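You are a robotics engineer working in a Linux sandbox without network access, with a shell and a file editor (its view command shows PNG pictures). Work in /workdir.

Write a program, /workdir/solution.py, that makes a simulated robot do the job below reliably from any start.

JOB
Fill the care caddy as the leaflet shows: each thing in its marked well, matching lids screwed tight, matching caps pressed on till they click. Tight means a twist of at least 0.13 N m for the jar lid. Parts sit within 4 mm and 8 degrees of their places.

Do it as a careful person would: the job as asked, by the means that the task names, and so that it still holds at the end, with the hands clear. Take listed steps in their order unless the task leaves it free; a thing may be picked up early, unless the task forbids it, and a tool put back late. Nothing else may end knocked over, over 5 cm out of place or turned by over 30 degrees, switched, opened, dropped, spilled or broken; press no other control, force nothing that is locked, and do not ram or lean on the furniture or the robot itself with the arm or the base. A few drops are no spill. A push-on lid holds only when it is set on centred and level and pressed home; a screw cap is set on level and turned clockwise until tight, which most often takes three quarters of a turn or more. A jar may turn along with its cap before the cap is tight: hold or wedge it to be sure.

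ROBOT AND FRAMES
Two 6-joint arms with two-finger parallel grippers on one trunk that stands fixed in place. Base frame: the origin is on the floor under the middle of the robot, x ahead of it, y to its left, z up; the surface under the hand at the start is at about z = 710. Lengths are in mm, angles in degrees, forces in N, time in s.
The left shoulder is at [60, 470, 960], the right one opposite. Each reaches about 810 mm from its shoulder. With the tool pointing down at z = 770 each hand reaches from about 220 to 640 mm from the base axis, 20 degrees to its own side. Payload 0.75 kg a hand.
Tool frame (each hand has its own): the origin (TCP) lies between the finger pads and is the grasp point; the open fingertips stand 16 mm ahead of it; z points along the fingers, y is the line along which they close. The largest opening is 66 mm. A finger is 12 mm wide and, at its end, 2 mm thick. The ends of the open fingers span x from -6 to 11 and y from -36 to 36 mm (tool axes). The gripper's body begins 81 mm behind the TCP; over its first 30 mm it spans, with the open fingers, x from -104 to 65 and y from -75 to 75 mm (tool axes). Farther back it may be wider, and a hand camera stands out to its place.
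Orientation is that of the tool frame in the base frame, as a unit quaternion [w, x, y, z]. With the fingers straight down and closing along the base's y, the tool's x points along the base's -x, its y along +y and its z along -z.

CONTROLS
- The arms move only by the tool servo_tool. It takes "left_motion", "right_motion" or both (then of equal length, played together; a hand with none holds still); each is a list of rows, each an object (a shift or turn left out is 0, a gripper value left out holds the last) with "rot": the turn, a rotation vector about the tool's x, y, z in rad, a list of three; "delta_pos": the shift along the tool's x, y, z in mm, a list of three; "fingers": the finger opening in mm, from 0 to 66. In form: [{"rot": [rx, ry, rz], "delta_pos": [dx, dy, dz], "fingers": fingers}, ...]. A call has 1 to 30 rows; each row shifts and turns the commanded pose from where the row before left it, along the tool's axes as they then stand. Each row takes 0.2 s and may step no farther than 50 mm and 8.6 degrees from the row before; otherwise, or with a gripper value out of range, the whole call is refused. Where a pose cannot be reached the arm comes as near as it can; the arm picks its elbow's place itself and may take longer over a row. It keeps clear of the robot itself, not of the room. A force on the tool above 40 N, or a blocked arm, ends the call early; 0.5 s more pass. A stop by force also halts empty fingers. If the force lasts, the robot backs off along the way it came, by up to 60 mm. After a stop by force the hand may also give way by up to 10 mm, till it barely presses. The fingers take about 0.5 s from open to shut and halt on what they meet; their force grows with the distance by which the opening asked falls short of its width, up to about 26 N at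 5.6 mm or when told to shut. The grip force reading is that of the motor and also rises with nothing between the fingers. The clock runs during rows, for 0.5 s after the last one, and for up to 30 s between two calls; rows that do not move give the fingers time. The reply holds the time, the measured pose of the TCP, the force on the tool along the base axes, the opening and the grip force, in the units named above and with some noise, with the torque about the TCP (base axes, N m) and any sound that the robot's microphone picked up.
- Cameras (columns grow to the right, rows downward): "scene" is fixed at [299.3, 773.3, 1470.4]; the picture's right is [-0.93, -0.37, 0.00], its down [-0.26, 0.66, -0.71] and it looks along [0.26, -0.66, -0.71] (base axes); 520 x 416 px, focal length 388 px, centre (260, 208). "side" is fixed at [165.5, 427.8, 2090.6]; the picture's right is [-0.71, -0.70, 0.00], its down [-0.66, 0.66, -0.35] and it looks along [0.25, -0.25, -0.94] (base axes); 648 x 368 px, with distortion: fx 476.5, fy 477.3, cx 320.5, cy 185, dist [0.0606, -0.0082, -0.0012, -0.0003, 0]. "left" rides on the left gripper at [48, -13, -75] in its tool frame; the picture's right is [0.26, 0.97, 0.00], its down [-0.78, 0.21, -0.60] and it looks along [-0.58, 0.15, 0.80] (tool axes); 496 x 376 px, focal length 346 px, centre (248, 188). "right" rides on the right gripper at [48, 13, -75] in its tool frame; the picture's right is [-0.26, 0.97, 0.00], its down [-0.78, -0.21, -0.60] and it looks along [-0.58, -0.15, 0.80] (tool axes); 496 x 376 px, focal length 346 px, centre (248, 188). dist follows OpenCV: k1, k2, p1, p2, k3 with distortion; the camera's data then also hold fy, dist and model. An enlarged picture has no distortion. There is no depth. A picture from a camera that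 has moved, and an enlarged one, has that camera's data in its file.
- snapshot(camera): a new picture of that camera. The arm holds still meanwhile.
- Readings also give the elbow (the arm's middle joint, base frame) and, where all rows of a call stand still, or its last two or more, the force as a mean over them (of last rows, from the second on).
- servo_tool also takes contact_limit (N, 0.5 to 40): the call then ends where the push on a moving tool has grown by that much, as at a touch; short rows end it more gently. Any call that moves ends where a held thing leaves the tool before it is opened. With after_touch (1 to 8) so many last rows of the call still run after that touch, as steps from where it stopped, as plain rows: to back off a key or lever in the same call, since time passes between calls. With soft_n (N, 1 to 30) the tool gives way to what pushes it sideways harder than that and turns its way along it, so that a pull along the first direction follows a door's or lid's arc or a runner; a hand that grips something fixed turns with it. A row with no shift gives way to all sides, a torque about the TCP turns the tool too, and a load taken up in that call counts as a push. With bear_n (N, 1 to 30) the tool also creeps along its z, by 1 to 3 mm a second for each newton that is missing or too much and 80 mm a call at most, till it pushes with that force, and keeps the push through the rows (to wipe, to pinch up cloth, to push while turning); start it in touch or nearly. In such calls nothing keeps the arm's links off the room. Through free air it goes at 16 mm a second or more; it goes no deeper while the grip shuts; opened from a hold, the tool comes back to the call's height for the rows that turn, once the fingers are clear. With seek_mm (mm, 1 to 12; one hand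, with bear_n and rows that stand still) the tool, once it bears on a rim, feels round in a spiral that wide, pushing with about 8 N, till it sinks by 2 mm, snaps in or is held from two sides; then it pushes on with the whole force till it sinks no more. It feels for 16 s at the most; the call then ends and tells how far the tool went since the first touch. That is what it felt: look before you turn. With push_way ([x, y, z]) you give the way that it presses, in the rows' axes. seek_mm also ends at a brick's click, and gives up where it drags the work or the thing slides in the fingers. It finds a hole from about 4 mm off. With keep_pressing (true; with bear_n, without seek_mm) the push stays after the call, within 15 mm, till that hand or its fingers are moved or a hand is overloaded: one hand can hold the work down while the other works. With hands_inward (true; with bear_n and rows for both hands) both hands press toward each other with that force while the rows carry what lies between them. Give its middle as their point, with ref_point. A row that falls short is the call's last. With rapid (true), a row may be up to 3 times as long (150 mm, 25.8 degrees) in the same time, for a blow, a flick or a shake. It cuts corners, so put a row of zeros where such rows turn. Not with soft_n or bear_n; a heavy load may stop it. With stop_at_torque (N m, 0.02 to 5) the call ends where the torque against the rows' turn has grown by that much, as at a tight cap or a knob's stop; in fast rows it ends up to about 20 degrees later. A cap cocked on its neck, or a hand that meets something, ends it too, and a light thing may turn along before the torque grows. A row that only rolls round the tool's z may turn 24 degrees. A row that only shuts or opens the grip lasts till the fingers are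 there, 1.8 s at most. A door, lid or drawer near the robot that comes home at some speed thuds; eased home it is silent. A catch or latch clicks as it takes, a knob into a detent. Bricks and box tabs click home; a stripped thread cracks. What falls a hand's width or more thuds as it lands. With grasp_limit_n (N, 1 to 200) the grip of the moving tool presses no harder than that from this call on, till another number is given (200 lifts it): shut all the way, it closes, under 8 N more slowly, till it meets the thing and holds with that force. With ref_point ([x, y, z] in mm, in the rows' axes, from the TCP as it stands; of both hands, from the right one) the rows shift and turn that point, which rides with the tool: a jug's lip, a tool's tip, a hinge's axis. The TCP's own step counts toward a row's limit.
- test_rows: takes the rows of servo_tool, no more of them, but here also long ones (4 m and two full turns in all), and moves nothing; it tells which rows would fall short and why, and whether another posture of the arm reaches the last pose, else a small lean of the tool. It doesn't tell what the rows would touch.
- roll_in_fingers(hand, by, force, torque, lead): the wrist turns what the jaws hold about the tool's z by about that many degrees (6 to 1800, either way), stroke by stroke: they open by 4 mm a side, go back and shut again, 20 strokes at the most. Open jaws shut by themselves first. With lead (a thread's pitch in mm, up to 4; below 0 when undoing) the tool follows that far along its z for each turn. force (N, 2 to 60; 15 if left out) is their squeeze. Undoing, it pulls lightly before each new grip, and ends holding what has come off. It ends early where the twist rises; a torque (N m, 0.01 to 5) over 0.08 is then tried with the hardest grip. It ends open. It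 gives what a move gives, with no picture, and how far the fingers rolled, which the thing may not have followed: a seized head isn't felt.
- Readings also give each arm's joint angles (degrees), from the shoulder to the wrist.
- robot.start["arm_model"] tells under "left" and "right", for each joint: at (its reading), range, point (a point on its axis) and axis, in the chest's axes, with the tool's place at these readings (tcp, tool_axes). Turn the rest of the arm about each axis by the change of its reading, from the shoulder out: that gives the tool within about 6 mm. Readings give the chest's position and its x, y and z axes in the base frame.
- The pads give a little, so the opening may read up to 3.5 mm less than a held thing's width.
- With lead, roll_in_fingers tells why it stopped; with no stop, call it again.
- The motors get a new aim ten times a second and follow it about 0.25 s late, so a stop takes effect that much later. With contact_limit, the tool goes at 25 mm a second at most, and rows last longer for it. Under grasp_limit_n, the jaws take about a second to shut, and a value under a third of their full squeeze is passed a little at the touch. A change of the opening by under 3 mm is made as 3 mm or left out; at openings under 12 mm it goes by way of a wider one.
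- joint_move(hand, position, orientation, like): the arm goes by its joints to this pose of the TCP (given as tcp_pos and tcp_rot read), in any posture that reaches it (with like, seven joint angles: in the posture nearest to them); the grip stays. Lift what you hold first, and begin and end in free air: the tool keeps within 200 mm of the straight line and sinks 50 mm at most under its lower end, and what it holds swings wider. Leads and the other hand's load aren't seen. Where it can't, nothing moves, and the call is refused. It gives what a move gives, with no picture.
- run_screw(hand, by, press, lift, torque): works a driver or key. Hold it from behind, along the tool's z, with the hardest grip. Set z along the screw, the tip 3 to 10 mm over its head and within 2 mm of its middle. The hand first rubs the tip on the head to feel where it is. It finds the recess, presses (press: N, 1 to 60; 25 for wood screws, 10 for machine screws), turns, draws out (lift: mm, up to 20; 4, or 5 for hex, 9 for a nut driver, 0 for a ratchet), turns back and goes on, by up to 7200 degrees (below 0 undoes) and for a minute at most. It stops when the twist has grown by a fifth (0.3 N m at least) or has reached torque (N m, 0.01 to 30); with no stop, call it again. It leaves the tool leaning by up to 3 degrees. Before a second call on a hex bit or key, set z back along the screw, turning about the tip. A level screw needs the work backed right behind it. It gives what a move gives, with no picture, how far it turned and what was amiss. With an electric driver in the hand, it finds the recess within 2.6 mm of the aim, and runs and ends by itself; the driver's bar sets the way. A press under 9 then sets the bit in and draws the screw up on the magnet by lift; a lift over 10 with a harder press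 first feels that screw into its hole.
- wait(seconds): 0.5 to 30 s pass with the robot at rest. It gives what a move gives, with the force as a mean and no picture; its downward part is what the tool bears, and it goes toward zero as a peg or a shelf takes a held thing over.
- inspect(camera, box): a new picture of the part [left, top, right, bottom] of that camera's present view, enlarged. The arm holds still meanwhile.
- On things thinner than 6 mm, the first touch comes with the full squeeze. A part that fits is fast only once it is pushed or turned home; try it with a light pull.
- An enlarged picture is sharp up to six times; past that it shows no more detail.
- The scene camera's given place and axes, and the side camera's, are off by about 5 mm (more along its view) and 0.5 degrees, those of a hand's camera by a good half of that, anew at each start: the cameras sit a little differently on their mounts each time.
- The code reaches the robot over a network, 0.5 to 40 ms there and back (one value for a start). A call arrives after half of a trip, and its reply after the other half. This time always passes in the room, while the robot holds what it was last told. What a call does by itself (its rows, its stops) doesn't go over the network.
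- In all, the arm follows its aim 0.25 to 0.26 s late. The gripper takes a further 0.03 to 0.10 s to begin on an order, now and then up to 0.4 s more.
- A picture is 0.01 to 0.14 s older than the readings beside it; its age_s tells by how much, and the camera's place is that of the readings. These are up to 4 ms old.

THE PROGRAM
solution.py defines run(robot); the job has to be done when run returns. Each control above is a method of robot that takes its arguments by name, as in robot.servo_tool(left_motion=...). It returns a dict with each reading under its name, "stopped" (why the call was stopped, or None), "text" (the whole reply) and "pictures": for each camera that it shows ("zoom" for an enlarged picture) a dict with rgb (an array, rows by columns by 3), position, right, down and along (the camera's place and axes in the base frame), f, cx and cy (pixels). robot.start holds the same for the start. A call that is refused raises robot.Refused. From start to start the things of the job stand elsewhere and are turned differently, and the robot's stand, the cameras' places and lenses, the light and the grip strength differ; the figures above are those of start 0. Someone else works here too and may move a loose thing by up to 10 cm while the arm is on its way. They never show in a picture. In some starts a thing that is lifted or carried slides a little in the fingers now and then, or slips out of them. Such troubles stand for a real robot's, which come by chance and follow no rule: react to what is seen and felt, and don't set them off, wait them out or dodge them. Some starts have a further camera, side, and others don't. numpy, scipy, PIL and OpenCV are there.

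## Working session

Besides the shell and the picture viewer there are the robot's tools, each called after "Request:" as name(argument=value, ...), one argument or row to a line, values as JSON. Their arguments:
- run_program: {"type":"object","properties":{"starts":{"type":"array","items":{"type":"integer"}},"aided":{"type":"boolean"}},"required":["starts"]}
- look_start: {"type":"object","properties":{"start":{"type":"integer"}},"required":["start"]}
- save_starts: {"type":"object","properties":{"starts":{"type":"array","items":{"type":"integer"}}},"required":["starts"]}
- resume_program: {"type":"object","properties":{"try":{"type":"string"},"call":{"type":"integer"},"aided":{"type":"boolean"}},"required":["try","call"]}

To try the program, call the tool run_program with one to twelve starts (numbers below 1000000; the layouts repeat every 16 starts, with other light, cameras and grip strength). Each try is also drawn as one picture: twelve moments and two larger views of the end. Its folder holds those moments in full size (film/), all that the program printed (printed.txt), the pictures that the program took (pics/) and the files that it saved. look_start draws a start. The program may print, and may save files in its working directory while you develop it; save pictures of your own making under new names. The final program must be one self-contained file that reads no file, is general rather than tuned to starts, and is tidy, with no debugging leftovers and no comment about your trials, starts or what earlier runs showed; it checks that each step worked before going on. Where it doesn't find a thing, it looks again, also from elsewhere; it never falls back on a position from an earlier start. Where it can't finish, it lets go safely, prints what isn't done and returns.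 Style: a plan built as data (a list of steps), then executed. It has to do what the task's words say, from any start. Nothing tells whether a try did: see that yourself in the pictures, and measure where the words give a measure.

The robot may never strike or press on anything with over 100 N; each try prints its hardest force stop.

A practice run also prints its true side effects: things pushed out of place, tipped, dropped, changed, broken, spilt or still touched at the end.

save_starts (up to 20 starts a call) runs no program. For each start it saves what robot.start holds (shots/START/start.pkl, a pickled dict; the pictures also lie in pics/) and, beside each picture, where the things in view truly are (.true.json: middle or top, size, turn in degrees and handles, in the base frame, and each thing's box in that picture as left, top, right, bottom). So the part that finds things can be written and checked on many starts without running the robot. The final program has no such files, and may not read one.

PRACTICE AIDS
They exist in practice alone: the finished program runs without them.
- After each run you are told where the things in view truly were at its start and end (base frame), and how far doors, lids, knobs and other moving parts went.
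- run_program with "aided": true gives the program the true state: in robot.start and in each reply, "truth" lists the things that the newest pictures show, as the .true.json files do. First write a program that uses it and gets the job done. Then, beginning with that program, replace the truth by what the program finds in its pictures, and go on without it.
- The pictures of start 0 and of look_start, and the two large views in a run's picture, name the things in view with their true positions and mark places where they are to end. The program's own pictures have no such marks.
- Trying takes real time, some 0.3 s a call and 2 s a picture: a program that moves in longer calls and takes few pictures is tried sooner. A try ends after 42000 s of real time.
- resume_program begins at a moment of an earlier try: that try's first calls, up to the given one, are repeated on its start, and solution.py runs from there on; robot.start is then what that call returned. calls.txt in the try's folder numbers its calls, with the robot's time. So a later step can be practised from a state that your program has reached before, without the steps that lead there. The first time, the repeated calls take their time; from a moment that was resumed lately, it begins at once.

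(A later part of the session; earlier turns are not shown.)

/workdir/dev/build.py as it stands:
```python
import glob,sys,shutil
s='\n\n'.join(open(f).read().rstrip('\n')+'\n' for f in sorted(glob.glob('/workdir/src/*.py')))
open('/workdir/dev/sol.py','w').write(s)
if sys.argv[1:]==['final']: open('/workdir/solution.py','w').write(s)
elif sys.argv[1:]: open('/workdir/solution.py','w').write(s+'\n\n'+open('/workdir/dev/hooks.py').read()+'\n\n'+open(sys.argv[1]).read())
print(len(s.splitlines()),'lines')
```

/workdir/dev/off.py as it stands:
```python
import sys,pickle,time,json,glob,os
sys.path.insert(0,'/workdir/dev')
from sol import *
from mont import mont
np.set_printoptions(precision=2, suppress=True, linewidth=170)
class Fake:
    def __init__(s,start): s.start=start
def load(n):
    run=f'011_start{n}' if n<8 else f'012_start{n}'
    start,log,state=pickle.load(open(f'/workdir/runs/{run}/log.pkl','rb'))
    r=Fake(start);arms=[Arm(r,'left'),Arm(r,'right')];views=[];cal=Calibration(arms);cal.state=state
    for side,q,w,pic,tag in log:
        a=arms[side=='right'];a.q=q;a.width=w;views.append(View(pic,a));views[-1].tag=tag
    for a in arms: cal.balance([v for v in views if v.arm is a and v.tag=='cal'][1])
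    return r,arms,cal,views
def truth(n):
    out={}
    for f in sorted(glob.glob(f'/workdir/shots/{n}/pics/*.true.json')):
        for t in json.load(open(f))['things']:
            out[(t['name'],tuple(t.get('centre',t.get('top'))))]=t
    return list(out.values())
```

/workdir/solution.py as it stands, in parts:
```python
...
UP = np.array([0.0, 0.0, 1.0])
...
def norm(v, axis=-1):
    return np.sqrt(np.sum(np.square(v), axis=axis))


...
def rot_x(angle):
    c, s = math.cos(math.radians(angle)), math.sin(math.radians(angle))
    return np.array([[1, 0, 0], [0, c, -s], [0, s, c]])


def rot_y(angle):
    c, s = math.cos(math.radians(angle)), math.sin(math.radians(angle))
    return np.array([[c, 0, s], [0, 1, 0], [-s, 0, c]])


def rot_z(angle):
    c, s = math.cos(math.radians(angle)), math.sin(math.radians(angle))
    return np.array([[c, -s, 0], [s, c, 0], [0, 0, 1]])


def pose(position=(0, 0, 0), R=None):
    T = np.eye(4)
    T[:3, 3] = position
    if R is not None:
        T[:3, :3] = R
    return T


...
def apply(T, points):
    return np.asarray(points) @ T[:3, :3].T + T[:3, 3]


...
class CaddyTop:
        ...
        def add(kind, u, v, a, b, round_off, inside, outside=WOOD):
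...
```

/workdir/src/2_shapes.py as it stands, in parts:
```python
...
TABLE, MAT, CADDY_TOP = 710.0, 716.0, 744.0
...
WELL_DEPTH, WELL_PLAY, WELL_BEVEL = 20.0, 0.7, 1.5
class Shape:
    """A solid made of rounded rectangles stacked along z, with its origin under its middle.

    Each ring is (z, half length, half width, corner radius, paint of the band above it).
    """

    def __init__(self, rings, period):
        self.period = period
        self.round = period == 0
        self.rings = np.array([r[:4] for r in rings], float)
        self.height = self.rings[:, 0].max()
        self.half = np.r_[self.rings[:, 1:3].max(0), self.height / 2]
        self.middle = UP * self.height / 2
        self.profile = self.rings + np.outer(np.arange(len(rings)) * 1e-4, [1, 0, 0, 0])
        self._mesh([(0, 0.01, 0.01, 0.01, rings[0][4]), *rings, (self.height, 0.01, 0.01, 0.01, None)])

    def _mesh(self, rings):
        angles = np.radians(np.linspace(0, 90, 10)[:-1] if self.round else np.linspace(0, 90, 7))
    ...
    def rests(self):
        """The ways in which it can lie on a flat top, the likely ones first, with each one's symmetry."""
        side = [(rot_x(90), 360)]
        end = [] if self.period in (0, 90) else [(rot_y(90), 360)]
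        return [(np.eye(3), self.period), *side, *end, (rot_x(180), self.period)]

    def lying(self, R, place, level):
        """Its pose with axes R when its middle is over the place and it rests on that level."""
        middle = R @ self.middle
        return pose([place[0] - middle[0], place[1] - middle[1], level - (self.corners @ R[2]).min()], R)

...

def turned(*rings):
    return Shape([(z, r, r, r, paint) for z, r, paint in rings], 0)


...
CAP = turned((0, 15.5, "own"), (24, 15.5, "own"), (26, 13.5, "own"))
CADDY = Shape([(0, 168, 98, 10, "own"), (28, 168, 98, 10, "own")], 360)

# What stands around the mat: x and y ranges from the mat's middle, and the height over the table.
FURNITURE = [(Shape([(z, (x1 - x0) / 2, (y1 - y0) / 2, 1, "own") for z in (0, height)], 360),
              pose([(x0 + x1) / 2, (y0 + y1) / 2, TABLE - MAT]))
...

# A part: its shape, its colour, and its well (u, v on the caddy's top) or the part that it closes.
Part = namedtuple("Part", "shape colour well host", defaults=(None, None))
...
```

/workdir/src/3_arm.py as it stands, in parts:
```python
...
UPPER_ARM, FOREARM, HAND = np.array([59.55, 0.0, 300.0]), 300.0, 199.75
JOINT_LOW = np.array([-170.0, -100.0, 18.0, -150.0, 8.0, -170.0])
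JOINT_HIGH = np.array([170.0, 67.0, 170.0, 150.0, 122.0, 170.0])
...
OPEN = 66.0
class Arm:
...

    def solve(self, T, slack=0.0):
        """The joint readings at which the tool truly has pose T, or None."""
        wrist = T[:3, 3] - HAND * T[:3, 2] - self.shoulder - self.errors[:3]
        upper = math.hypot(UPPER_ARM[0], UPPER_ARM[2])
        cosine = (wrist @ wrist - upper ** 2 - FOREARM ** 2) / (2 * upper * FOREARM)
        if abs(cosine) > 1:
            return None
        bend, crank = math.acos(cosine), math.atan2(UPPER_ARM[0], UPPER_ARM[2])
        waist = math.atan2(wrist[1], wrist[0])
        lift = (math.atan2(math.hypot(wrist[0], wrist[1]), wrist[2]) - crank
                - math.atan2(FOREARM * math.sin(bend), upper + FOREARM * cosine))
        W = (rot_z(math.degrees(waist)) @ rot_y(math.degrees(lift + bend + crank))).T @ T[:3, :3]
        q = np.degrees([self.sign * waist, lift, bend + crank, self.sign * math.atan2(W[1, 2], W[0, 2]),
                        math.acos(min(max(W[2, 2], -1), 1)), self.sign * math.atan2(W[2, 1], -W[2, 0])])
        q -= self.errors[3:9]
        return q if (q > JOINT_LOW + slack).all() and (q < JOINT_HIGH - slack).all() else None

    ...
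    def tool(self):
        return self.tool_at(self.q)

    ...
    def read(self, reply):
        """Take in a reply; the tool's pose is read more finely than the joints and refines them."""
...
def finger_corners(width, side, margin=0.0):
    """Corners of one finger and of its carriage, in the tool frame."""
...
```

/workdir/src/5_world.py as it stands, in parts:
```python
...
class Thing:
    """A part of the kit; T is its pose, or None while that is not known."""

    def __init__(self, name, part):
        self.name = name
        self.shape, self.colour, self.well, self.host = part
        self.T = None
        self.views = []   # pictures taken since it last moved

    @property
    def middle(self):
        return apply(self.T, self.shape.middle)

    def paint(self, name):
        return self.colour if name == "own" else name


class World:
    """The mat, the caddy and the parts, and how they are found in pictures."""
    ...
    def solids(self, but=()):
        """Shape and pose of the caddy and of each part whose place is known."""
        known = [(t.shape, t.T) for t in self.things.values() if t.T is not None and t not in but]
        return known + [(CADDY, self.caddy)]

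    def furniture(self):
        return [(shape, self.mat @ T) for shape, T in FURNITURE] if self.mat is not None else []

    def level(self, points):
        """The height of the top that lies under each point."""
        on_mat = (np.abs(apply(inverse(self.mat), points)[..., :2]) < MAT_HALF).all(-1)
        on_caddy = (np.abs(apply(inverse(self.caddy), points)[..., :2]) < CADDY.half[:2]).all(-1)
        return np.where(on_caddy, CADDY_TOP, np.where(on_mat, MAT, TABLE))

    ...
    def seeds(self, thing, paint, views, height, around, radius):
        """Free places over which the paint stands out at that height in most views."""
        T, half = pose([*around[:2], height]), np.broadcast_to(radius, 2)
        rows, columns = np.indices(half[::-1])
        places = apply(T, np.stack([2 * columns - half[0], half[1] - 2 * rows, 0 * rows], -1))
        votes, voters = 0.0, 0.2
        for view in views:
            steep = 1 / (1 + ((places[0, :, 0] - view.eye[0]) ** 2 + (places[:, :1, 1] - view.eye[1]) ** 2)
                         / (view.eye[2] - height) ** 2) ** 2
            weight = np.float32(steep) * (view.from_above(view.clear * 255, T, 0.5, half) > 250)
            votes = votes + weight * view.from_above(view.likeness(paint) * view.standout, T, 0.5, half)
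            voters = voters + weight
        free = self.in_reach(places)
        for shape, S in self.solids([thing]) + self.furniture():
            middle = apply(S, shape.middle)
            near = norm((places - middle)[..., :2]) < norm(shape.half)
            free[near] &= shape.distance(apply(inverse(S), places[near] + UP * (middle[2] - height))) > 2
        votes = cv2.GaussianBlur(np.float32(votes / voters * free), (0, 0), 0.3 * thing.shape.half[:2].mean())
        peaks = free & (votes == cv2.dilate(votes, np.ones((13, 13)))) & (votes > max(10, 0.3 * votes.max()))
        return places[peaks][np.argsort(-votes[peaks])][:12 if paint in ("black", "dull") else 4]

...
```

```bash
cd /workdir && python3 - <<'EOF'
s=open('src/3_arm.py').read()
a=s.index('    def solve(self');b=s.index('    @property\n    def tool(self)')
s=s[:a]+'''    def joints_for(self, T):
        """The joint readings at which the tool truly has each pose, and how far they keep from their limits."""
        R = T[..., :3, :3]
        x, y, z = np.moveaxis(T[..., :3, 3] - HAND * R[..., 2] - self.shoulder - self.errors[:3], -1, 0)
        upper, crank = norm(UPPER_ARM), math.atan2(UPPER_ARM[0], UPPER_ARM[2])
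        bend = np.arccos(np.clip((x * x + y * y + z * z - upper ** 2 - FOREARM ** 2) / (2 * upper * FOREARM), -1, 1))
        waist = np.arctan2(y, x)
        lift = np.arctan2(np.hypot(x, y), z) - crank - np.arctan2(FOREARM * np.sin(bend), upper + FOREARM * np.cos(bend))
        cw, sw, cp, sp = np.cos(waist), np.sin(waist), np.cos(lift + bend + crank), np.sin(lift + bend + crank)
        forearm = np.array([[cw * cp, sw * cp, -sp], [-sw, cw, 0 * cw], [cw * sp, sw * sp, cp]])
        W = np.moveaxis(forearm, (0, 1), (-2, -1)) @ R
        q = np.stack([self.sign * waist, lift, bend + crank, self.sign * np.arctan2(W[..., 1, 2], W[..., 0, 2]),
                      np.arccos(np.clip(W[..., 2, 2], -1, 1)), self.sign * np.arctan2(W[..., 2, 1], -W[..., 2, 0])], -1)
        q = np.degrees(q) - self.errors[3:9]
        return q, np.minimum(q - JOINT_LOW, JOINT_HIGH - q).min(-1)

    def solve(self, T, slack=0.0):
        q, room = self.joints_for(T)
        return q if room > slack else None

'''+s[b:]
s+='''

def box_points(x, y, z, step=18.0):
    axes = [np.linspace(low, high, 2 + int((high - low) / step)) for low, high in (x, y, z)]
    return np.array(list(product(*axes)))


BODY = np.concatenate([box_points((-27, 24), (-79, 79), (-104, -69)),      # rail
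                       box_points((-112, -51), (-29, 29), (-139, -86)),    # spare camera
                       box_points((39, 71), (-27, 27), (-98, -66)),        # hand camera
                       box_points((-38, 38), (-38, 38), (-200, -135), 40)])


def hand_points(width):
    """Points all over the gripper, in the tool frame."""
    corners = np.concatenate([finger_corners(width, side).reshape(-1, 2, 2, 3) for side in (-1, 1)], 2)
    sections = np.concatenate([corners, (corners[1:] + corners[:-1]) / 2])
    return np.r_[sections.reshape(-1, 3), sections.mean(1).reshape(-1, 3), BODY]
'''
open('src/3_arm.py','w').write(s)

s=open('src/2_shapes.py').read()
s=s.replace('''    Each ring is (z, half length, half width, corner radius, paint of the band above it).
    """

    def __init__(self, rings, period):
        self.period = period
        self.round = period == 0
''','''    Each ring is (z, half length, half width, corner radius, paint of the band above it).  It looks the
    same when turned by its period (0: by any angle).  Each grip is (the axis along which the fingers
    close, the point between the pads, the width there); the first ones are preferred.
    """

    def __init__(self, rings, period, grips=()):
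        self.period, self.grips = period, grips
        self.round = period == 0
        self.spins = np.array([pose(R=rot_z(angle)) for angle in range(0, 360, period or 10)])
''')
a=s.index('def turned(');b=s.index('CADDY = Shape(')
s=s[:a]+'''def turned(rings, *grips):
    """A round shape from rings (z, radius, paint) and grips (height, width)."""
    return Shape([(z, r, r, r, paint) for z, r, paint in rings], 0, [("y", (0, 0, z), width) for z, width in grips])


def slab(half_length, half_width, height, corner=1):
    return Shape([(z, half_length, half_width, corner, "own") for z in (0, height)], 360)


JAR = Shape([(0, 19, 19, 3, "own"), (1, 20, 20, 4, "own"), (33, 20, 20, 4, "own"), (35, 18, 18, 3, "own"),
             (35, 15, 15, 15, "pale"), (44, 15, 15, 15, "pale"), (45, 14, 14, 14, "pale"), (45, 12.3, 12.3, 12.3, "own")],
            90, [("y", (0, 0, 31), 40), ("y", (0, 0, 32.5), 40), ("y", (0, 0, 22), 40)])
BRUSH = Shape([(0, 38, 11, 2, "any"), (20, 38, 11, 2, "any"), (20, 39.5, 12, 5.5, "own"),
               (21.5, 41, 13.5, 7, "own"), (38, 41, 13.5, 7, "own"), (40, 39, 11.5, 5, "own")],
              180, [("y", (0, 0, 33), 27), ("y", (22, 0, 33), 27), ("y", (-22, 0, 33), 27),
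                    *[(axis, (x, 0, 20), 40) for axis in "zZ" for x in (-22, 22)]])
ERASER = Shape([(0, 26, 11, 0.5, "own"), (38, 26, 11, 0.5, "own")],
               180, [("y", (0, 0, 32.5), 22), ("x", (0, 0, 32.5), 52), ("y", (12, 0, 32.5), 22), ("y", (-12, 0, 32.5), 22),
                     ("x", (0, 0, 19), 52), ("y", (0, 0, 19), 22), ("z", (0, 0, 19), 38), ("Z", (0, 0, 19), 38)])
LID = turned([(0, 19, "own"), (11.5, 19, "own"), (13, 17.5, "own")], (11, 38), (12.5, 38), (6.5, 38))
DAUBER = turned([(0, 10, "any"), (1, 11, "any"), (20, 11, "dull"), (50, 11, "own"), (74, 11, "own"), (78, 8.5, "own")],
                (62, 22), (69, 22))
BOTTLE = turned([(0, 16, "pale"), (1, 17, "pale"), (25, 17, "own"), (66, 17, "pale"), (71, 17, "pale"), (74, 14, "pale"),
                 (74, 11.5, "pale"), (81.5, 11.5, "pale"), (83, 10.3, "pale"), (83, 6, "pale"), (94, 6, "pale")],
                (54, 34), (63, 34))
CAP = turned([(0, 15.5, "own"), (24, 15.5, "own"), (26, 13.5, "own")], (16, 31), (20, 31))
'''+s[b:]
s=s.replace('''CADDY = Shape([(0, 168, 98, 10, "own"), (28, 168, 98, 10, "own")], 360)''','''CADDY = slab(168, 98, CADDY_TOP - MAT, 10)
SEAT = {LID: 35.5, CAP: 74.0}   # how high a closed lid or cap sits on the part that it closes''')
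a=s.index('FURNITURE = [');b=s.index('# A part: its shape')
s=s[:a]+'''FURNITURE = [(slab((x1 - x0) / 2, (y1 - y0) / 2, height), pose([(x0 + x1) / 2, (y0 + y1) / 2, TABLE - MAT]))
             for x0, x1, y0, y1, height in [(-135, 135, -410, 410, 6),      # the mat itself
                                            (148, 400, -410, -138, 152),    # parcel
                                            (178, 400, 110, 380, 125),      # shoe box
                                            (198, 400, 15, 465, 400),       # leaflet
                                            (-190, 70, 560, 800, 25),       # tray
                                            (-170, 50, 590, 780, 70)]]      # cloth

'''+s[b:]
open('src/2_shapes.py','w').write(s)
s=open('src/5_world.py').read()
s=s.replace("self.solids([thing]) + self.furniture():","self.solids([thing]) + self.furniture()[1:]:")
s=s.replace('''    def level(self, points):''','''    def goal(self, thing):
        if thing.host:
            return self.goal(self.things[thing.host]) @ pose(SEAT[thing.shape] * UP)
        return self.calibration.caddy @ pose([*thing.well, -WELL_DEPTH])

    def level(self, points):''')
open('src/5_world.py','w').write(s)
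EOF
cat > src/6_plan.py <<'EOF'
# ---------------------------------------------------------------- choosing grasps

class Relief:
    """The height of everything on the table, as maps in which things are widened by several margins."""

    MARGINS = (1, 2, 4, 7, 11)
    CORNER, SIZE, FLOOR = np.array([0, -800]), np.array([950, 1750]), 700

    def __init__(self, world, but=()):
        bands = []
        for shape, T in world.furniture() + world.solids(but):
            rings = apply(T, shape.corners).reshape(len(shape.rings), -1, 3)
            for band in np.concatenate([rings[:-1], rings[1:]], 1):
                hull = cv2.convexHull(np.int32(np.round(band[:, :2] - self.CORNER)))
                bands.append((round(band[:, 2].max() - self.FLOOR), hull))
        self.maps = np.full((len(self.MARGINS), *self.SIZE[::-1]), TABLE - self.FLOOR, np.uint16)
        for height, hull in sorted(bands, key=lambda band: band[0]):
            for heights, margin in zip(self.maps, self.MARGINS):
                cv2.fillConvexPoly(heights, hull, height)
                cv2.polylines(heights, [hull], True, height, 2 * margin)

    def clearance(self, poses, points, above=2.0):
        """For each pose, the widest margin that its points keep sideways from all they are not above."""
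        P = points @ np.swapaxes(poses[..., :3, :3], -1, -2) + poses[..., None, :3, 3]
        x, y = np.moveaxis(np.clip(np.int32(P[..., :2] - self.CORNER + 0.5), 0, self.SIZE - 1), -1, 0)
        clear = (self.maps[:, y, x] + (self.FLOOR + above) < P[..., 2]).all(-1)
        return np.r_[0, self.MARGINS][clear.sum(0)]

    def free_spots(self, radius):
        """Flat free places for setting a part down, spread over the space that both hands reach."""
        heights = self.maps[0, ::4, ::4] + self.FLOOR
        room = sum(4 * cv2.distanceTransform(np.uint8(heights == level), cv2.DIST_L2, 5) for level in (TABLE, MAT))
        y, x = 4 * np.indices(heights.shape) + self.CORNER[::-1, None, None]
        spots = set()
        for anchor in [(260, 0), (320, 0), (380, 0), *product((260, 330), (-70, 70)), *product((330,), (-170, 170, -300, 300))]:
            worth = np.minimum(room, radius + 45) - 0.5 * np.hypot(x - anchor[0], y - anchor[1])
            k = np.argmax(np.where((room > radius + 8) & (x > 235) & (x < 520), worth, -np.inf))
            spots.add((x.flat[k], y.flat[k], heights.flat[k]))
        return sorted(spots)


PAD = np.array([3.3, 0.0, 8.0])   # the middle of the pads, in the tool frame
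CLOSING = {"x": rot_z(90), "y": np.eye(3), "z": rot_x(90), "Z": rot_x(-90)}
Grasp = namedtuple("Grasp", "tool width cost")   # the tool's pose in the part's frame, and the part's width there
Hop = namedtuple("Hop", "arm grasp start opening target")


def grasps_of(shape):
    return [Grasp(pose(point, CLOSING[axis] @ rot_y(angle)) @ pose(-PAD), width, 0.15 * rank)
            for rank, (axis, point, width) in enumerate(shape.grips) for angle in range(0, 360, 5)]


def lean_of(tool):
    return np.degrees(np.arctan2(-tool[..., 2, 0], -tool[..., 2, 2]))


class Planner:
    """Finds the next hop that takes a part toward a target: straight there, or by way of a free spot."""

    HOP_COST, BACK = 4.0, 60.0

    def __init__(self, world, arms, thing):
        self.world, self.arms, self.thing, self.shape = world, arms, thing, thing.shape
        self.relief = Relief(world, [thing, world.things.get(thing.host)])
        self.grasps = grasps_of(self.shape)

    def costs(self, arm, T, grasps, gaps):
        """For each grasp of the part at pose T: its least cost, and the part's spin and the opening for it."""
        tools = T @ self.shape.spins[:, None] @ np.array([grasp.tool for grasp in grasps])
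        lean, slant = lean_of(tools), np.abs(tools[..., 2, 1])
        cost, opening = np.full(lean.shape, np.inf), np.zeros(lean.shape)
        spin, which = np.nonzero((lean > -47) & (lean < 63) & (slant < 0.45))
        tools = tools[spin, which]
        back = tools[:, None] @ np.array([pose(-self.BACK * share * UP) for share in (0, 0.3, 0.6, 1)])
        raised = tools + (pose(45 * UP) - np.eye(4))
        q, room = arm.joints_for(np.stack([tools, back[:, -1], raised], 1))
        smooth = np.ptp(q, axis=1).max(1) < 45
        base = (np.array([grasp.cost for grasp in grasps])[which] + 3 * slant[spin, which]
                + (lean[spin, which] / (25 if self.shape is LID else 45)) ** 2
                + 6 / np.maximum(room.min(1), 0.1) + (q[:, 0, 3] / 70) ** 2 + (q[:, 0, 5] / 170) ** 2)
        widths = np.array([grasp.width for grasp in grasps])[which]
        usable = smooth & (room.min(1) > 2)
        for width, gap in product(set(widths[usable]), gaps):
            these = usable & (widths == width)
            wide = min(width + 2 * gap, OPEN)
            margin = np.minimum(self.relief.clearance(back[these], hand_points(wide)).min(1), (wide - width) / 2)
            total = np.where(margin > 0, base[these] + 6 / np.maximum(margin, 1) ** 1.3, np.inf)
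            at = spin[these], which[these]
            opening[at] = np.where(total < cost[at], wide, opening[at])
            cost[at] = np.minimum(cost[at], total)
        best, every = cost.argmin(0), np.arange(len(grasps))
        return cost[best, every], best, opening[best, every]

    def table(self, T, gaps):
        """The costs of all grasps, for one arm after the other."""
        return [np.concatenate(x) for x in zip(*(self.costs(arm, T, self.grasps, gaps) for arm in self.arms))]

    def stops(self, ways):
        """Poses in which the part may be set down on its way, with what each costs."""
        spots = self.relief.free_spots(norm(self.shape.half[:2]) if len(ways) == 1 else norm(self.shape.half))
        return [(self.shape.lying(rot_z(yaw) @ rest, spot, spot[2]), 0.0 if rest[2, 2] > 0.9 else 1.0)
                for spot in spots for rest, period in ways for yaw in range(0, max(period, 1), 30)]

    def next_hop(self, goal):
        """The first hop of the cheapest way from where the part is to the goal."""
        T = self.thing.T
        picking, spins, openings = self.table(T, (10, 6, 3.5))
        placing = self.table(goal, (3.5,))[0]
        targets, onward = [goal], placing[None]
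        if (picking + placing).min() > 2 * self.HOP_COST:
            ways = self.shape.rests()
            stops = self.stops(ways[:1] if T[2, 2] > 0.7 else ways[:2 if len(ways) == 3 else 3])
            there = np.array([self.table(S, (7,))[0] + extra for S, extra in stops])
            targets += [S for S, _ in stops]
            for _ in range(3):
                remaining = self.HOP_COST + (there + onward.min(0)).min(1)
                onward = np.r_[placing[None], there + remaining[:, None]]
        total = picking + onward
        if np.isinf(total.min()):
            return None
        target, k = np.unravel_index(total.argmin(), total.shape)
        arm, grasp = self.arms[k // len(self.grasps)], self.grasps[k % len(self.grasps)]
        self.total = total.min()  #dbg
        return Hop(arm, grasp, T @ self.shape.spins[spins[k]], openings[k], targets[target])

    def aimed(self, arm, grasp, T):
        """The best of the poses like T for setting the part down with this grasp, and its cost."""
        cost, spin, _ = self.costs(arm, T, [grasp], (3.5,))
        return T @ self.shape.spins[spin[0]], cost[0]
EOF
python3 - <<'EOF'
s=open('/workdir/dev/build.py').read()
s=s.replace("if sys.argv[1:]==['final']: open('/workdir/solution.py','w').write(s)","if sys.argv[1:]==['final']: open('/workdir/solution.py','w').write(''.join(l for l in s.splitlines(True) if not l.rstrip().endswith('#dbg')))")
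open('/workdir/dev/build.py','w').write(s)
EOF
python3 dev/build.py; cat > dev/t17.py <<'EOF'
from off import *
for n in map(int,sys.argv[1:]):
    r,arms,cal,views=load(n);w=World(cal);F,w.mat=pickle.load(open(f'found{n}.pkl','rb'))
    for k,T in F.items(): w.things[k].T=T
    out=[];t0=time.time();hops=0
    for name,t in w.things.items():
        goal=w.goal(t);d=[]
        for i in range(6):
            p=Planner(w,arms,t);h=p.next_hop(goal)
            if h is None: d.append('NONE');t.T=goal;break
            T,c=p.aimed(h.arm,h.grasp,h.target);hops+=1
            if i==0: tot=p.total
            d.append(f"{h.arm.side[0]}{lean_of(h.start@h.grasp.tool):.0f}"+('' if abs(lean_of(h.start@h.grasp.tool)-lean_of(T@h.grasp.tool))<3 else f">{lean_of(T@h.grasp.tool):.0f}")+('' if h.opening-h.grasp.width>15 else f'g{(h.opening-h.grasp.width)/2:.0f}'))
            t.T=T
            if h.target is goal: break
        out.append(f"{name[:2]}{name.split()[-1][0]}:{','.join(d)}"+(f'[{tot:.0f}]' if tot>6*len(d)+2 else ''))
    print(n,hops,f'{time.time()-t0:.0f}s',' '.join(out))
EOF
cd dev; export OMP_NUM_THREADS=1 OPENBLAS_NUM_THREADS=1; python3 t17.py 0 1 2 3 4 5 6 7 > /tmp/o1 & python3 t17.py 8 9 10 11 12 13 14 15 > /tmp/o2; wait; cat /tmp/o1 /tmp/o2
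```

```text
1211 lines
0 23 18s puj:r10,l0 tej:r-5g4,l5 yej:l25 pul:l5 tel:r35 yel:r15 sob:l5 meb:l-20 stb:l-5>5,r20 sue:r6>0 whd:r40 bld:r30 red:r25 bld:r20 clb:l15 prb:l25 frb:l30 grc:l10 orc:l15 pic:l25
1 24 68s puj:NONE tej:r-40g6[9] yej:r-25 pul:r-45[13] tel:r-30 yel:r15 sob:l-0,r45>-45,r-40>50[29] meb:l-40>50,r-45>45[20] stb:l7>0 sue:r10g7 whd:r5 bld:r15 red:r5 bld:r5 clb:l10,r20 prb:l50 frb:l35 grc:l0,r20 orc:l50 pic:l35
2 22 16s puj:r-15,l5 tej:r-35 yej:r-3>-15 pul:l10 tel:r-25 yel:r10 sob:l10 meb:l25>30 stb:l0,r15 sue:r5 whd:r35 bld:r25 red:r20 bld:r20 clb:l15 prb:l25 frb:l-40 grc:l15 orc:l25 pic:l35
3 26 43s puj:r10,l5 tej:r5,l5 yej:l21>15 pul:r5,l5 tel:r0,l5 yel:r-15 sob:l5 meb:l-16>-20 stb:l-5,r20 sue:r5 whd:r40g4 bld:r35 red:r25 bld:r25 clb:l25 prb:l25 frb:l-10,l-40>50 grc:l10 orc:l15 pic:l25
4 27 52s puj:r10,l5 tej:r10,l5 yej:l11>0 pul:l0 tel:l30 yel:r0,l5 sob:l0 meb:l50>-40,l55>-35[19] stb:l-21>-25 sue:r35 whd:r25,l20 bld:r30g6,l25 red:r15,l-45[15] bld:r40 clb:l15 prb:l25 frb:l15 grc:l-5>10 orc:l10 pic:l15
5 26 34s puj:r10,l5 tej:r10,l5 yej:r25,l5 pul:l0 tel:l35 yel:r-4>5,l5 sob:l-5 meb:l1>5 stb:l-25 sue:r-30 whd:r15,l20 bld:r30,l25 red:r50[8] bld:r40 clb:l15 prb:l20 frb:l15 grc:l10 orc:l5 pic:l15
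6 22 14s puj:r10,l5 tej:r-24>-35 yej:r21>15 pul:l30 tel:r-14>-25 yel:r10 sob:l15 meb:l25>30 stb:l-0,r15 sue:r0 whd:r35 bld:r30 red:r25 bld:r20 clb:l15 prb:l25 frb:l-40 grc:l15 orc:l25 pic:l35
7 22 21s puj:r5,l5 tej:r-26>-35 yej:r10 pul:r5,l5 tel:r13>25 yel:r10 sob:l10 meb:l30 stb:l-1>-5,r10 sue:r-0 whd:r30 bld:r25 red:r20 bld:r15 clb:l15 prb:NONE frb:l-40 grc:l15 orc:l25 pic:l35
8 24 25s puj:r10,l5 tej:r10,l5 yej:r25 pul:l5 tel:r-0,l5 yel:r8>20 sob:l0 meb:l-15>-20 stb:l0,r25 sue:r1>10 whd:r45 bld:r40g4 red:r25 bld:r25 clb:l10 prb:l20 frb:l30 grc:l10 orc:l5>20 pic:l25
9 28 68s puj:r5,l5 tej:r10,l5 yej:r20,l0 pul:l-0 tel:r4>-5,l0 yel:r0,l5 sob:l-5 meb:l0 stb:l-40>50,l55>-35[19] sue:r20 whd:r15,l15 bld:r30,l20 red:r45 bld:r35 clb:l5 prb:l10 frb:l-5,l-40>50 grc:l5 orc:l5 pic:NONE
10 22 15s puj:r10,l5 tej:r-35g4 yej:r10 pul:l10 tel:r-14>-25 yel:r10 sob:l10 meb:l35 stb:l0,r10 sue:r0 whd:r30 bld:r25 red:r20 bld:r20 clb:l15 prb:l30 frb:l-45 grc:l15 orc:l25 pic:l35
11 24 36s puj:r10g4,l5 tej:r10,l5 yej:r30 pul:l20 tel:r0,l5 yel:r20 sob:l-0 meb:l-20 stb:l-40>50,r60>-30[19] sue:r5 whd:r45 bld:r35 red:r30 bld:r25 clb:l10 prb:l20 frb:l25 grc:l25 orc:l15 pic:l25
12 22 16s puj:r5g4,l5 tej:r-30g4 yej:r10 pul:l4>15 tel:r-20 yel:r5 sob:l10 meb:l-30 stb:l-0,r10 sue:r-0 whd:r30 bld:r25 red:r20 bld:r20 clb:l20 prb:l30 frb:l45 grc:l15 orc:l25 pic:l35
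13 22 49s puj:r15,l5 tej:r5,l10 yej:l19>25 pul:l15 tel:r0,l5 yel:r30 sob:l15 meb:NONE stb:NONE sue:r-10>-20 whd:r20,l50[14] bld:r50[8] red:r40 bld:r35 clb:l25 prb:l30 frb:l45 grc:l2>20 orc:l25 pic:l40
14 23 28s puj:NONE tej:r10,l5 yej:l10 pul:r5,l5 tel:r0,l5 yel:r15 sob:l5 meb:l-15 stb:l-5,r20 sue:r-7>-15 whd:r40 bld:r30 red:r25 bld:r20 clb:l15 prb:l20 frb:l25 grc:l10 orc:l15 pic:l25
15 24 27s puj:r0 tej:r10 yej:r10 pul:r-0 tel:r-0 yel:r0 sob:l0,r5 meb:l-3>-10,r10 stb:l-1>-5,r20 sue:r9>15 whd:r20 bld:r25 red:r35 bld:r40[8] clb:l10 prb:l15 frb:l-10,l-40>50 grc:l15 orc:l10 pic:l20
```

```bash
cd /workdir && ls -la . src dev runs && wc -l src/*.py
```

```text
.:
total 76
drwxr-xr-x  9 agent agent  4096 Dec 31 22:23 .
drwxr-xr-x 22 root  root   4096 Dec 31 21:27 ..
drwxr-xr-x  3 agent agent  4096 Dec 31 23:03 dev
drwxr-xr-x  2 agent agent  4096 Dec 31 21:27 pics
drwxr-xr-x 31 agent agent  4096 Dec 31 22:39 runs
drwxr-xr-x 18 agent agent  4096 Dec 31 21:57 shots
-rw-r--r--  1 agent agent 36550 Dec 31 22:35 solution.py
drwxr-xr-x  2 agent agent  4096 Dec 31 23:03 src
drwxr-xr-x  3 agent agent  4096 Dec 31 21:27 start0
drwxr-xr-x  2 agent agent  4096 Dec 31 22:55 v

dev:
total 135372
drwxr-xr-x 3 agent agent      4096 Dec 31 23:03 .
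drwxr-xr-x 9 agent agent      4096 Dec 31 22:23 ..
-rw-r--r-- 1 agent agent      1395 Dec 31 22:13 CAL.pkl
-rw-r--r-- 1 agent agent    134706 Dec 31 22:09 D.pkl
drwxr-xr-x 2 agent agent      4096 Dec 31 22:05 __pycache__
-rw-r--r-- 1 agent agent 107798975 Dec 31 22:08 ba.pkl
-rw-r--r-- 1 agent agent       474 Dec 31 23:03 build.py
-rw-r--r-- 1 agent agent      6111 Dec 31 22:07 cadba.py
-rw-r--r-- 1 agent agent      1864 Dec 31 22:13 cal0.py
-rw-r--r-- 1 agent agent      1922 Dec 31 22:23 e1.py
-rw-r--r-- 1 agent agent      2683 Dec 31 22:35 e2.py
-rw-r--r-- 1 agent agent      1542 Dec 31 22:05 ex.py
-rw-r--r-- 1 agent agent      3763 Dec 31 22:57 found0.pkl
-rw-r--r-- 1 agent agent      3763 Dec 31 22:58 found1.pkl
-rw-r--r-- 1 agent agent      3763 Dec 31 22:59 found10.pkl
-rw-r--r-- 1 agent agent      3763 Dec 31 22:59 found11.pkl
-rw-r--r-- 1 agent agent      3763 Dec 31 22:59 found12.pkl
-rw-r--r-- 1 agent agent      3763 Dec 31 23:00 found13.pkl
-rw-r--r-- 1 agent agent      3763 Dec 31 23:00 found14.pkl
-rw-r--r-- 1 agent agent      3763 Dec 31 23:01 found15.pkl
-rw-r--r-- 1 agent agent      3763 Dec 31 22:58 found2.pkl
-rw-r--r-- 1 agent agent      3763 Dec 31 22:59 found3.pkl
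-rw-r--r-- 1 agent agent      3763 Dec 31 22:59 found4.pkl
-rw-r--r-- 1 agent agent      3763 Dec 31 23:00 found5.pkl
-rw-r--r-- 1 agent agent      3763 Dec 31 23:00 found6.pkl
-rw-r--r-- 1 agent agent      3763 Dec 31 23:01 found7.pkl
-rw-r--r-- 1 agent agent      3763 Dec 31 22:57 found8.pkl
-rw-r--r-- 1 agent agent      3763 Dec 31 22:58 found9.pkl
-rw-r--r-- 1 agent agent        83 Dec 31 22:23 hooks.py
-rw-r--r-- 1 agent agent      2448 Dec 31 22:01 kin.py
-rw-r--r-- 1 agent agent       652 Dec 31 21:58 mont.py
-rw-r--r-- 1 agent agent       944 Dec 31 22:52 off.py
-rw-r--r-- 1 agent agent      1264 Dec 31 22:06 rect.py
-rw-r--r-- 1 agent agent     60929 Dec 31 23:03 sol.py
-rw-r--r-- 1 agent agent      1290 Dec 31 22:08 t1.py
-rw-r--r-- 1 agent agent       682 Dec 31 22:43 t10.py
-rw-r--r-- 1 agent agent      1052 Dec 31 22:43 t11.py
-rw-r--r-- 1 agent agent      1044 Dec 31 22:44 t12.py
-rw-r--r-- 1 agent agent      2158 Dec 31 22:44 t13.py
-rw-r--r-- 1 agent agent      2164 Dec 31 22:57 t14.py
-rw-r--r-- 1 agent agent       998 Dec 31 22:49 t15.py
-rw-r--r-- 1 agent agent      1182 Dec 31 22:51 t16.py
-rw-r--r-- 1 agent agent       992 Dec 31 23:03 t17.py
-rw-r--r-- 1 agent agent      1666 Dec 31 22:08 t2.py
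-rw-r--r-- 1 agent agent      2389 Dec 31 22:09 t3.py
-rw-r--r-- 1 agent agent       675 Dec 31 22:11 t4.py
-rw-r--r-- 1 agent agent       761 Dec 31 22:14 t5.py
-rw-r--r-- 1 agent agent       845 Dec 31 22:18 t6.py
-rw-r--r-- 1 agent agent      1049 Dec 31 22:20 t7.py
-rw-r--r-- 1 agent agent       349 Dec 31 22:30 t8.py
-rw-r--r-- 1 agent agent       754 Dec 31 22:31 t9.py
-rw-r--r-- 1 agent agent  30412928 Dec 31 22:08 top.npy
-rw-r--r-- 1 agent agent       710 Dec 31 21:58 tt.py

runs:
total 124
drwxr-xr-x 31 agent agent 4096 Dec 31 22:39 .
drwxr-xr-x  9 agent agent 4096 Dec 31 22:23 ..
drwxr-xr-x  4 agent agent 4096 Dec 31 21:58 002_start11
drwxr-xr-x  3 agent agent 4096 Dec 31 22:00 003_start13
drwxr-xr-x  4 agent agent 4096 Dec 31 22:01 004_start0
drwxr-xr-x  4 agent agent 4096 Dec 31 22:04 005_start0
drwxr-xr-x  4 agent agent 4096 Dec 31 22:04 005_start8
drwxr-xr-x  4 agent agent 4096 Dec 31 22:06 006_start0
drwxr-xr-x  4 agent agent 4096 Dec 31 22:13 007_start0
drwxr-xr-x  4 agent agent 4096 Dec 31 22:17 008_start0
drwxr-xr-x  4 agent agent 4096 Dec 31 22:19 009_start0
drwxr-xr-x  4 agent agent 4096 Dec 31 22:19 009_start21
drwxr-xr-x  4 agent agent 4096 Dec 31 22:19 009_start42
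drwxr-xr-x  4 agent agent 4096 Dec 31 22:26 010_start1
drwxr-xr-x  4 agent agent 4096 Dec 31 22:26 010_start20
drwxr-xr-x  4 agent agent 4096 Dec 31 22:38 011_start0
drwxr-xr-x  4 agent agent 4096 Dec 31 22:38 011_start1
drwxr-xr-x  4 agent agent 4096 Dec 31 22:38 011_start2
drwxr-xr-x  4 agent agent 4096 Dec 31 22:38 011_start3
drwxr-xr-x  4 agent agent 4096 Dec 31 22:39 011_start4
drwxr-xr-x  4 agent agent 4096 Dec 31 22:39 011_start5
drwxr-xr-x  4 agent agent 4096 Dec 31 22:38 011_start6
drwxr-xr-x  4 agent agent 4096 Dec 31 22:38 011_start7
drwxr-xr-x  4 agent agent 4096 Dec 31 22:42 012_start10
drwxr-xr-x  4 agent agent 4096 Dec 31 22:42 012_start11
drwxr-xr-x  4 agent agent 4096 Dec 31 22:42 012_start12
drwxr-xr-x  4 agent agent 4096 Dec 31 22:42 012_start13
drwxr-xr-x  4 agent agent 4096 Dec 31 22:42 012_start14
drwxr-xr-x  4 agent agent 4096 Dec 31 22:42 012_start15
drwxr-xr-x  4 agent agent 4096 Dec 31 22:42 012_start8
drwxr-xr-x  4 agent agent 4096 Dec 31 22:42 012_start9

src:
total 76
drwxr-xr-x 2 agent agent  4096 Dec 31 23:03 .
drwxr-xr-x 9 agent agent  4096 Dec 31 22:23 ..
-rw-r--r-- 1 agent agent  2826 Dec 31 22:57 1_geometry.py
-rw-r--r-- 1 agent agent 10930 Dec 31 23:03 2_shapes.py
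-rw-r--r-- 1 agent agent 11060 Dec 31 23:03 3_arm.py
-rw-r--r-- 1 agent agent 15843 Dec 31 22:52 4_views.py
-rw-r--r-- 1 agent agent 12931 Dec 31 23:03 5_world.py
-rw-r--r-- 1 agent agent  7329 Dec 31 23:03 6_plan.py
  112 src/1_geometry.py
  182 src/2_shapes.py
  228 src/3_arm.py
  313 src/4_views.py
  237 src/5_world.py
  129 src/6_plan.py
 1201 total
```

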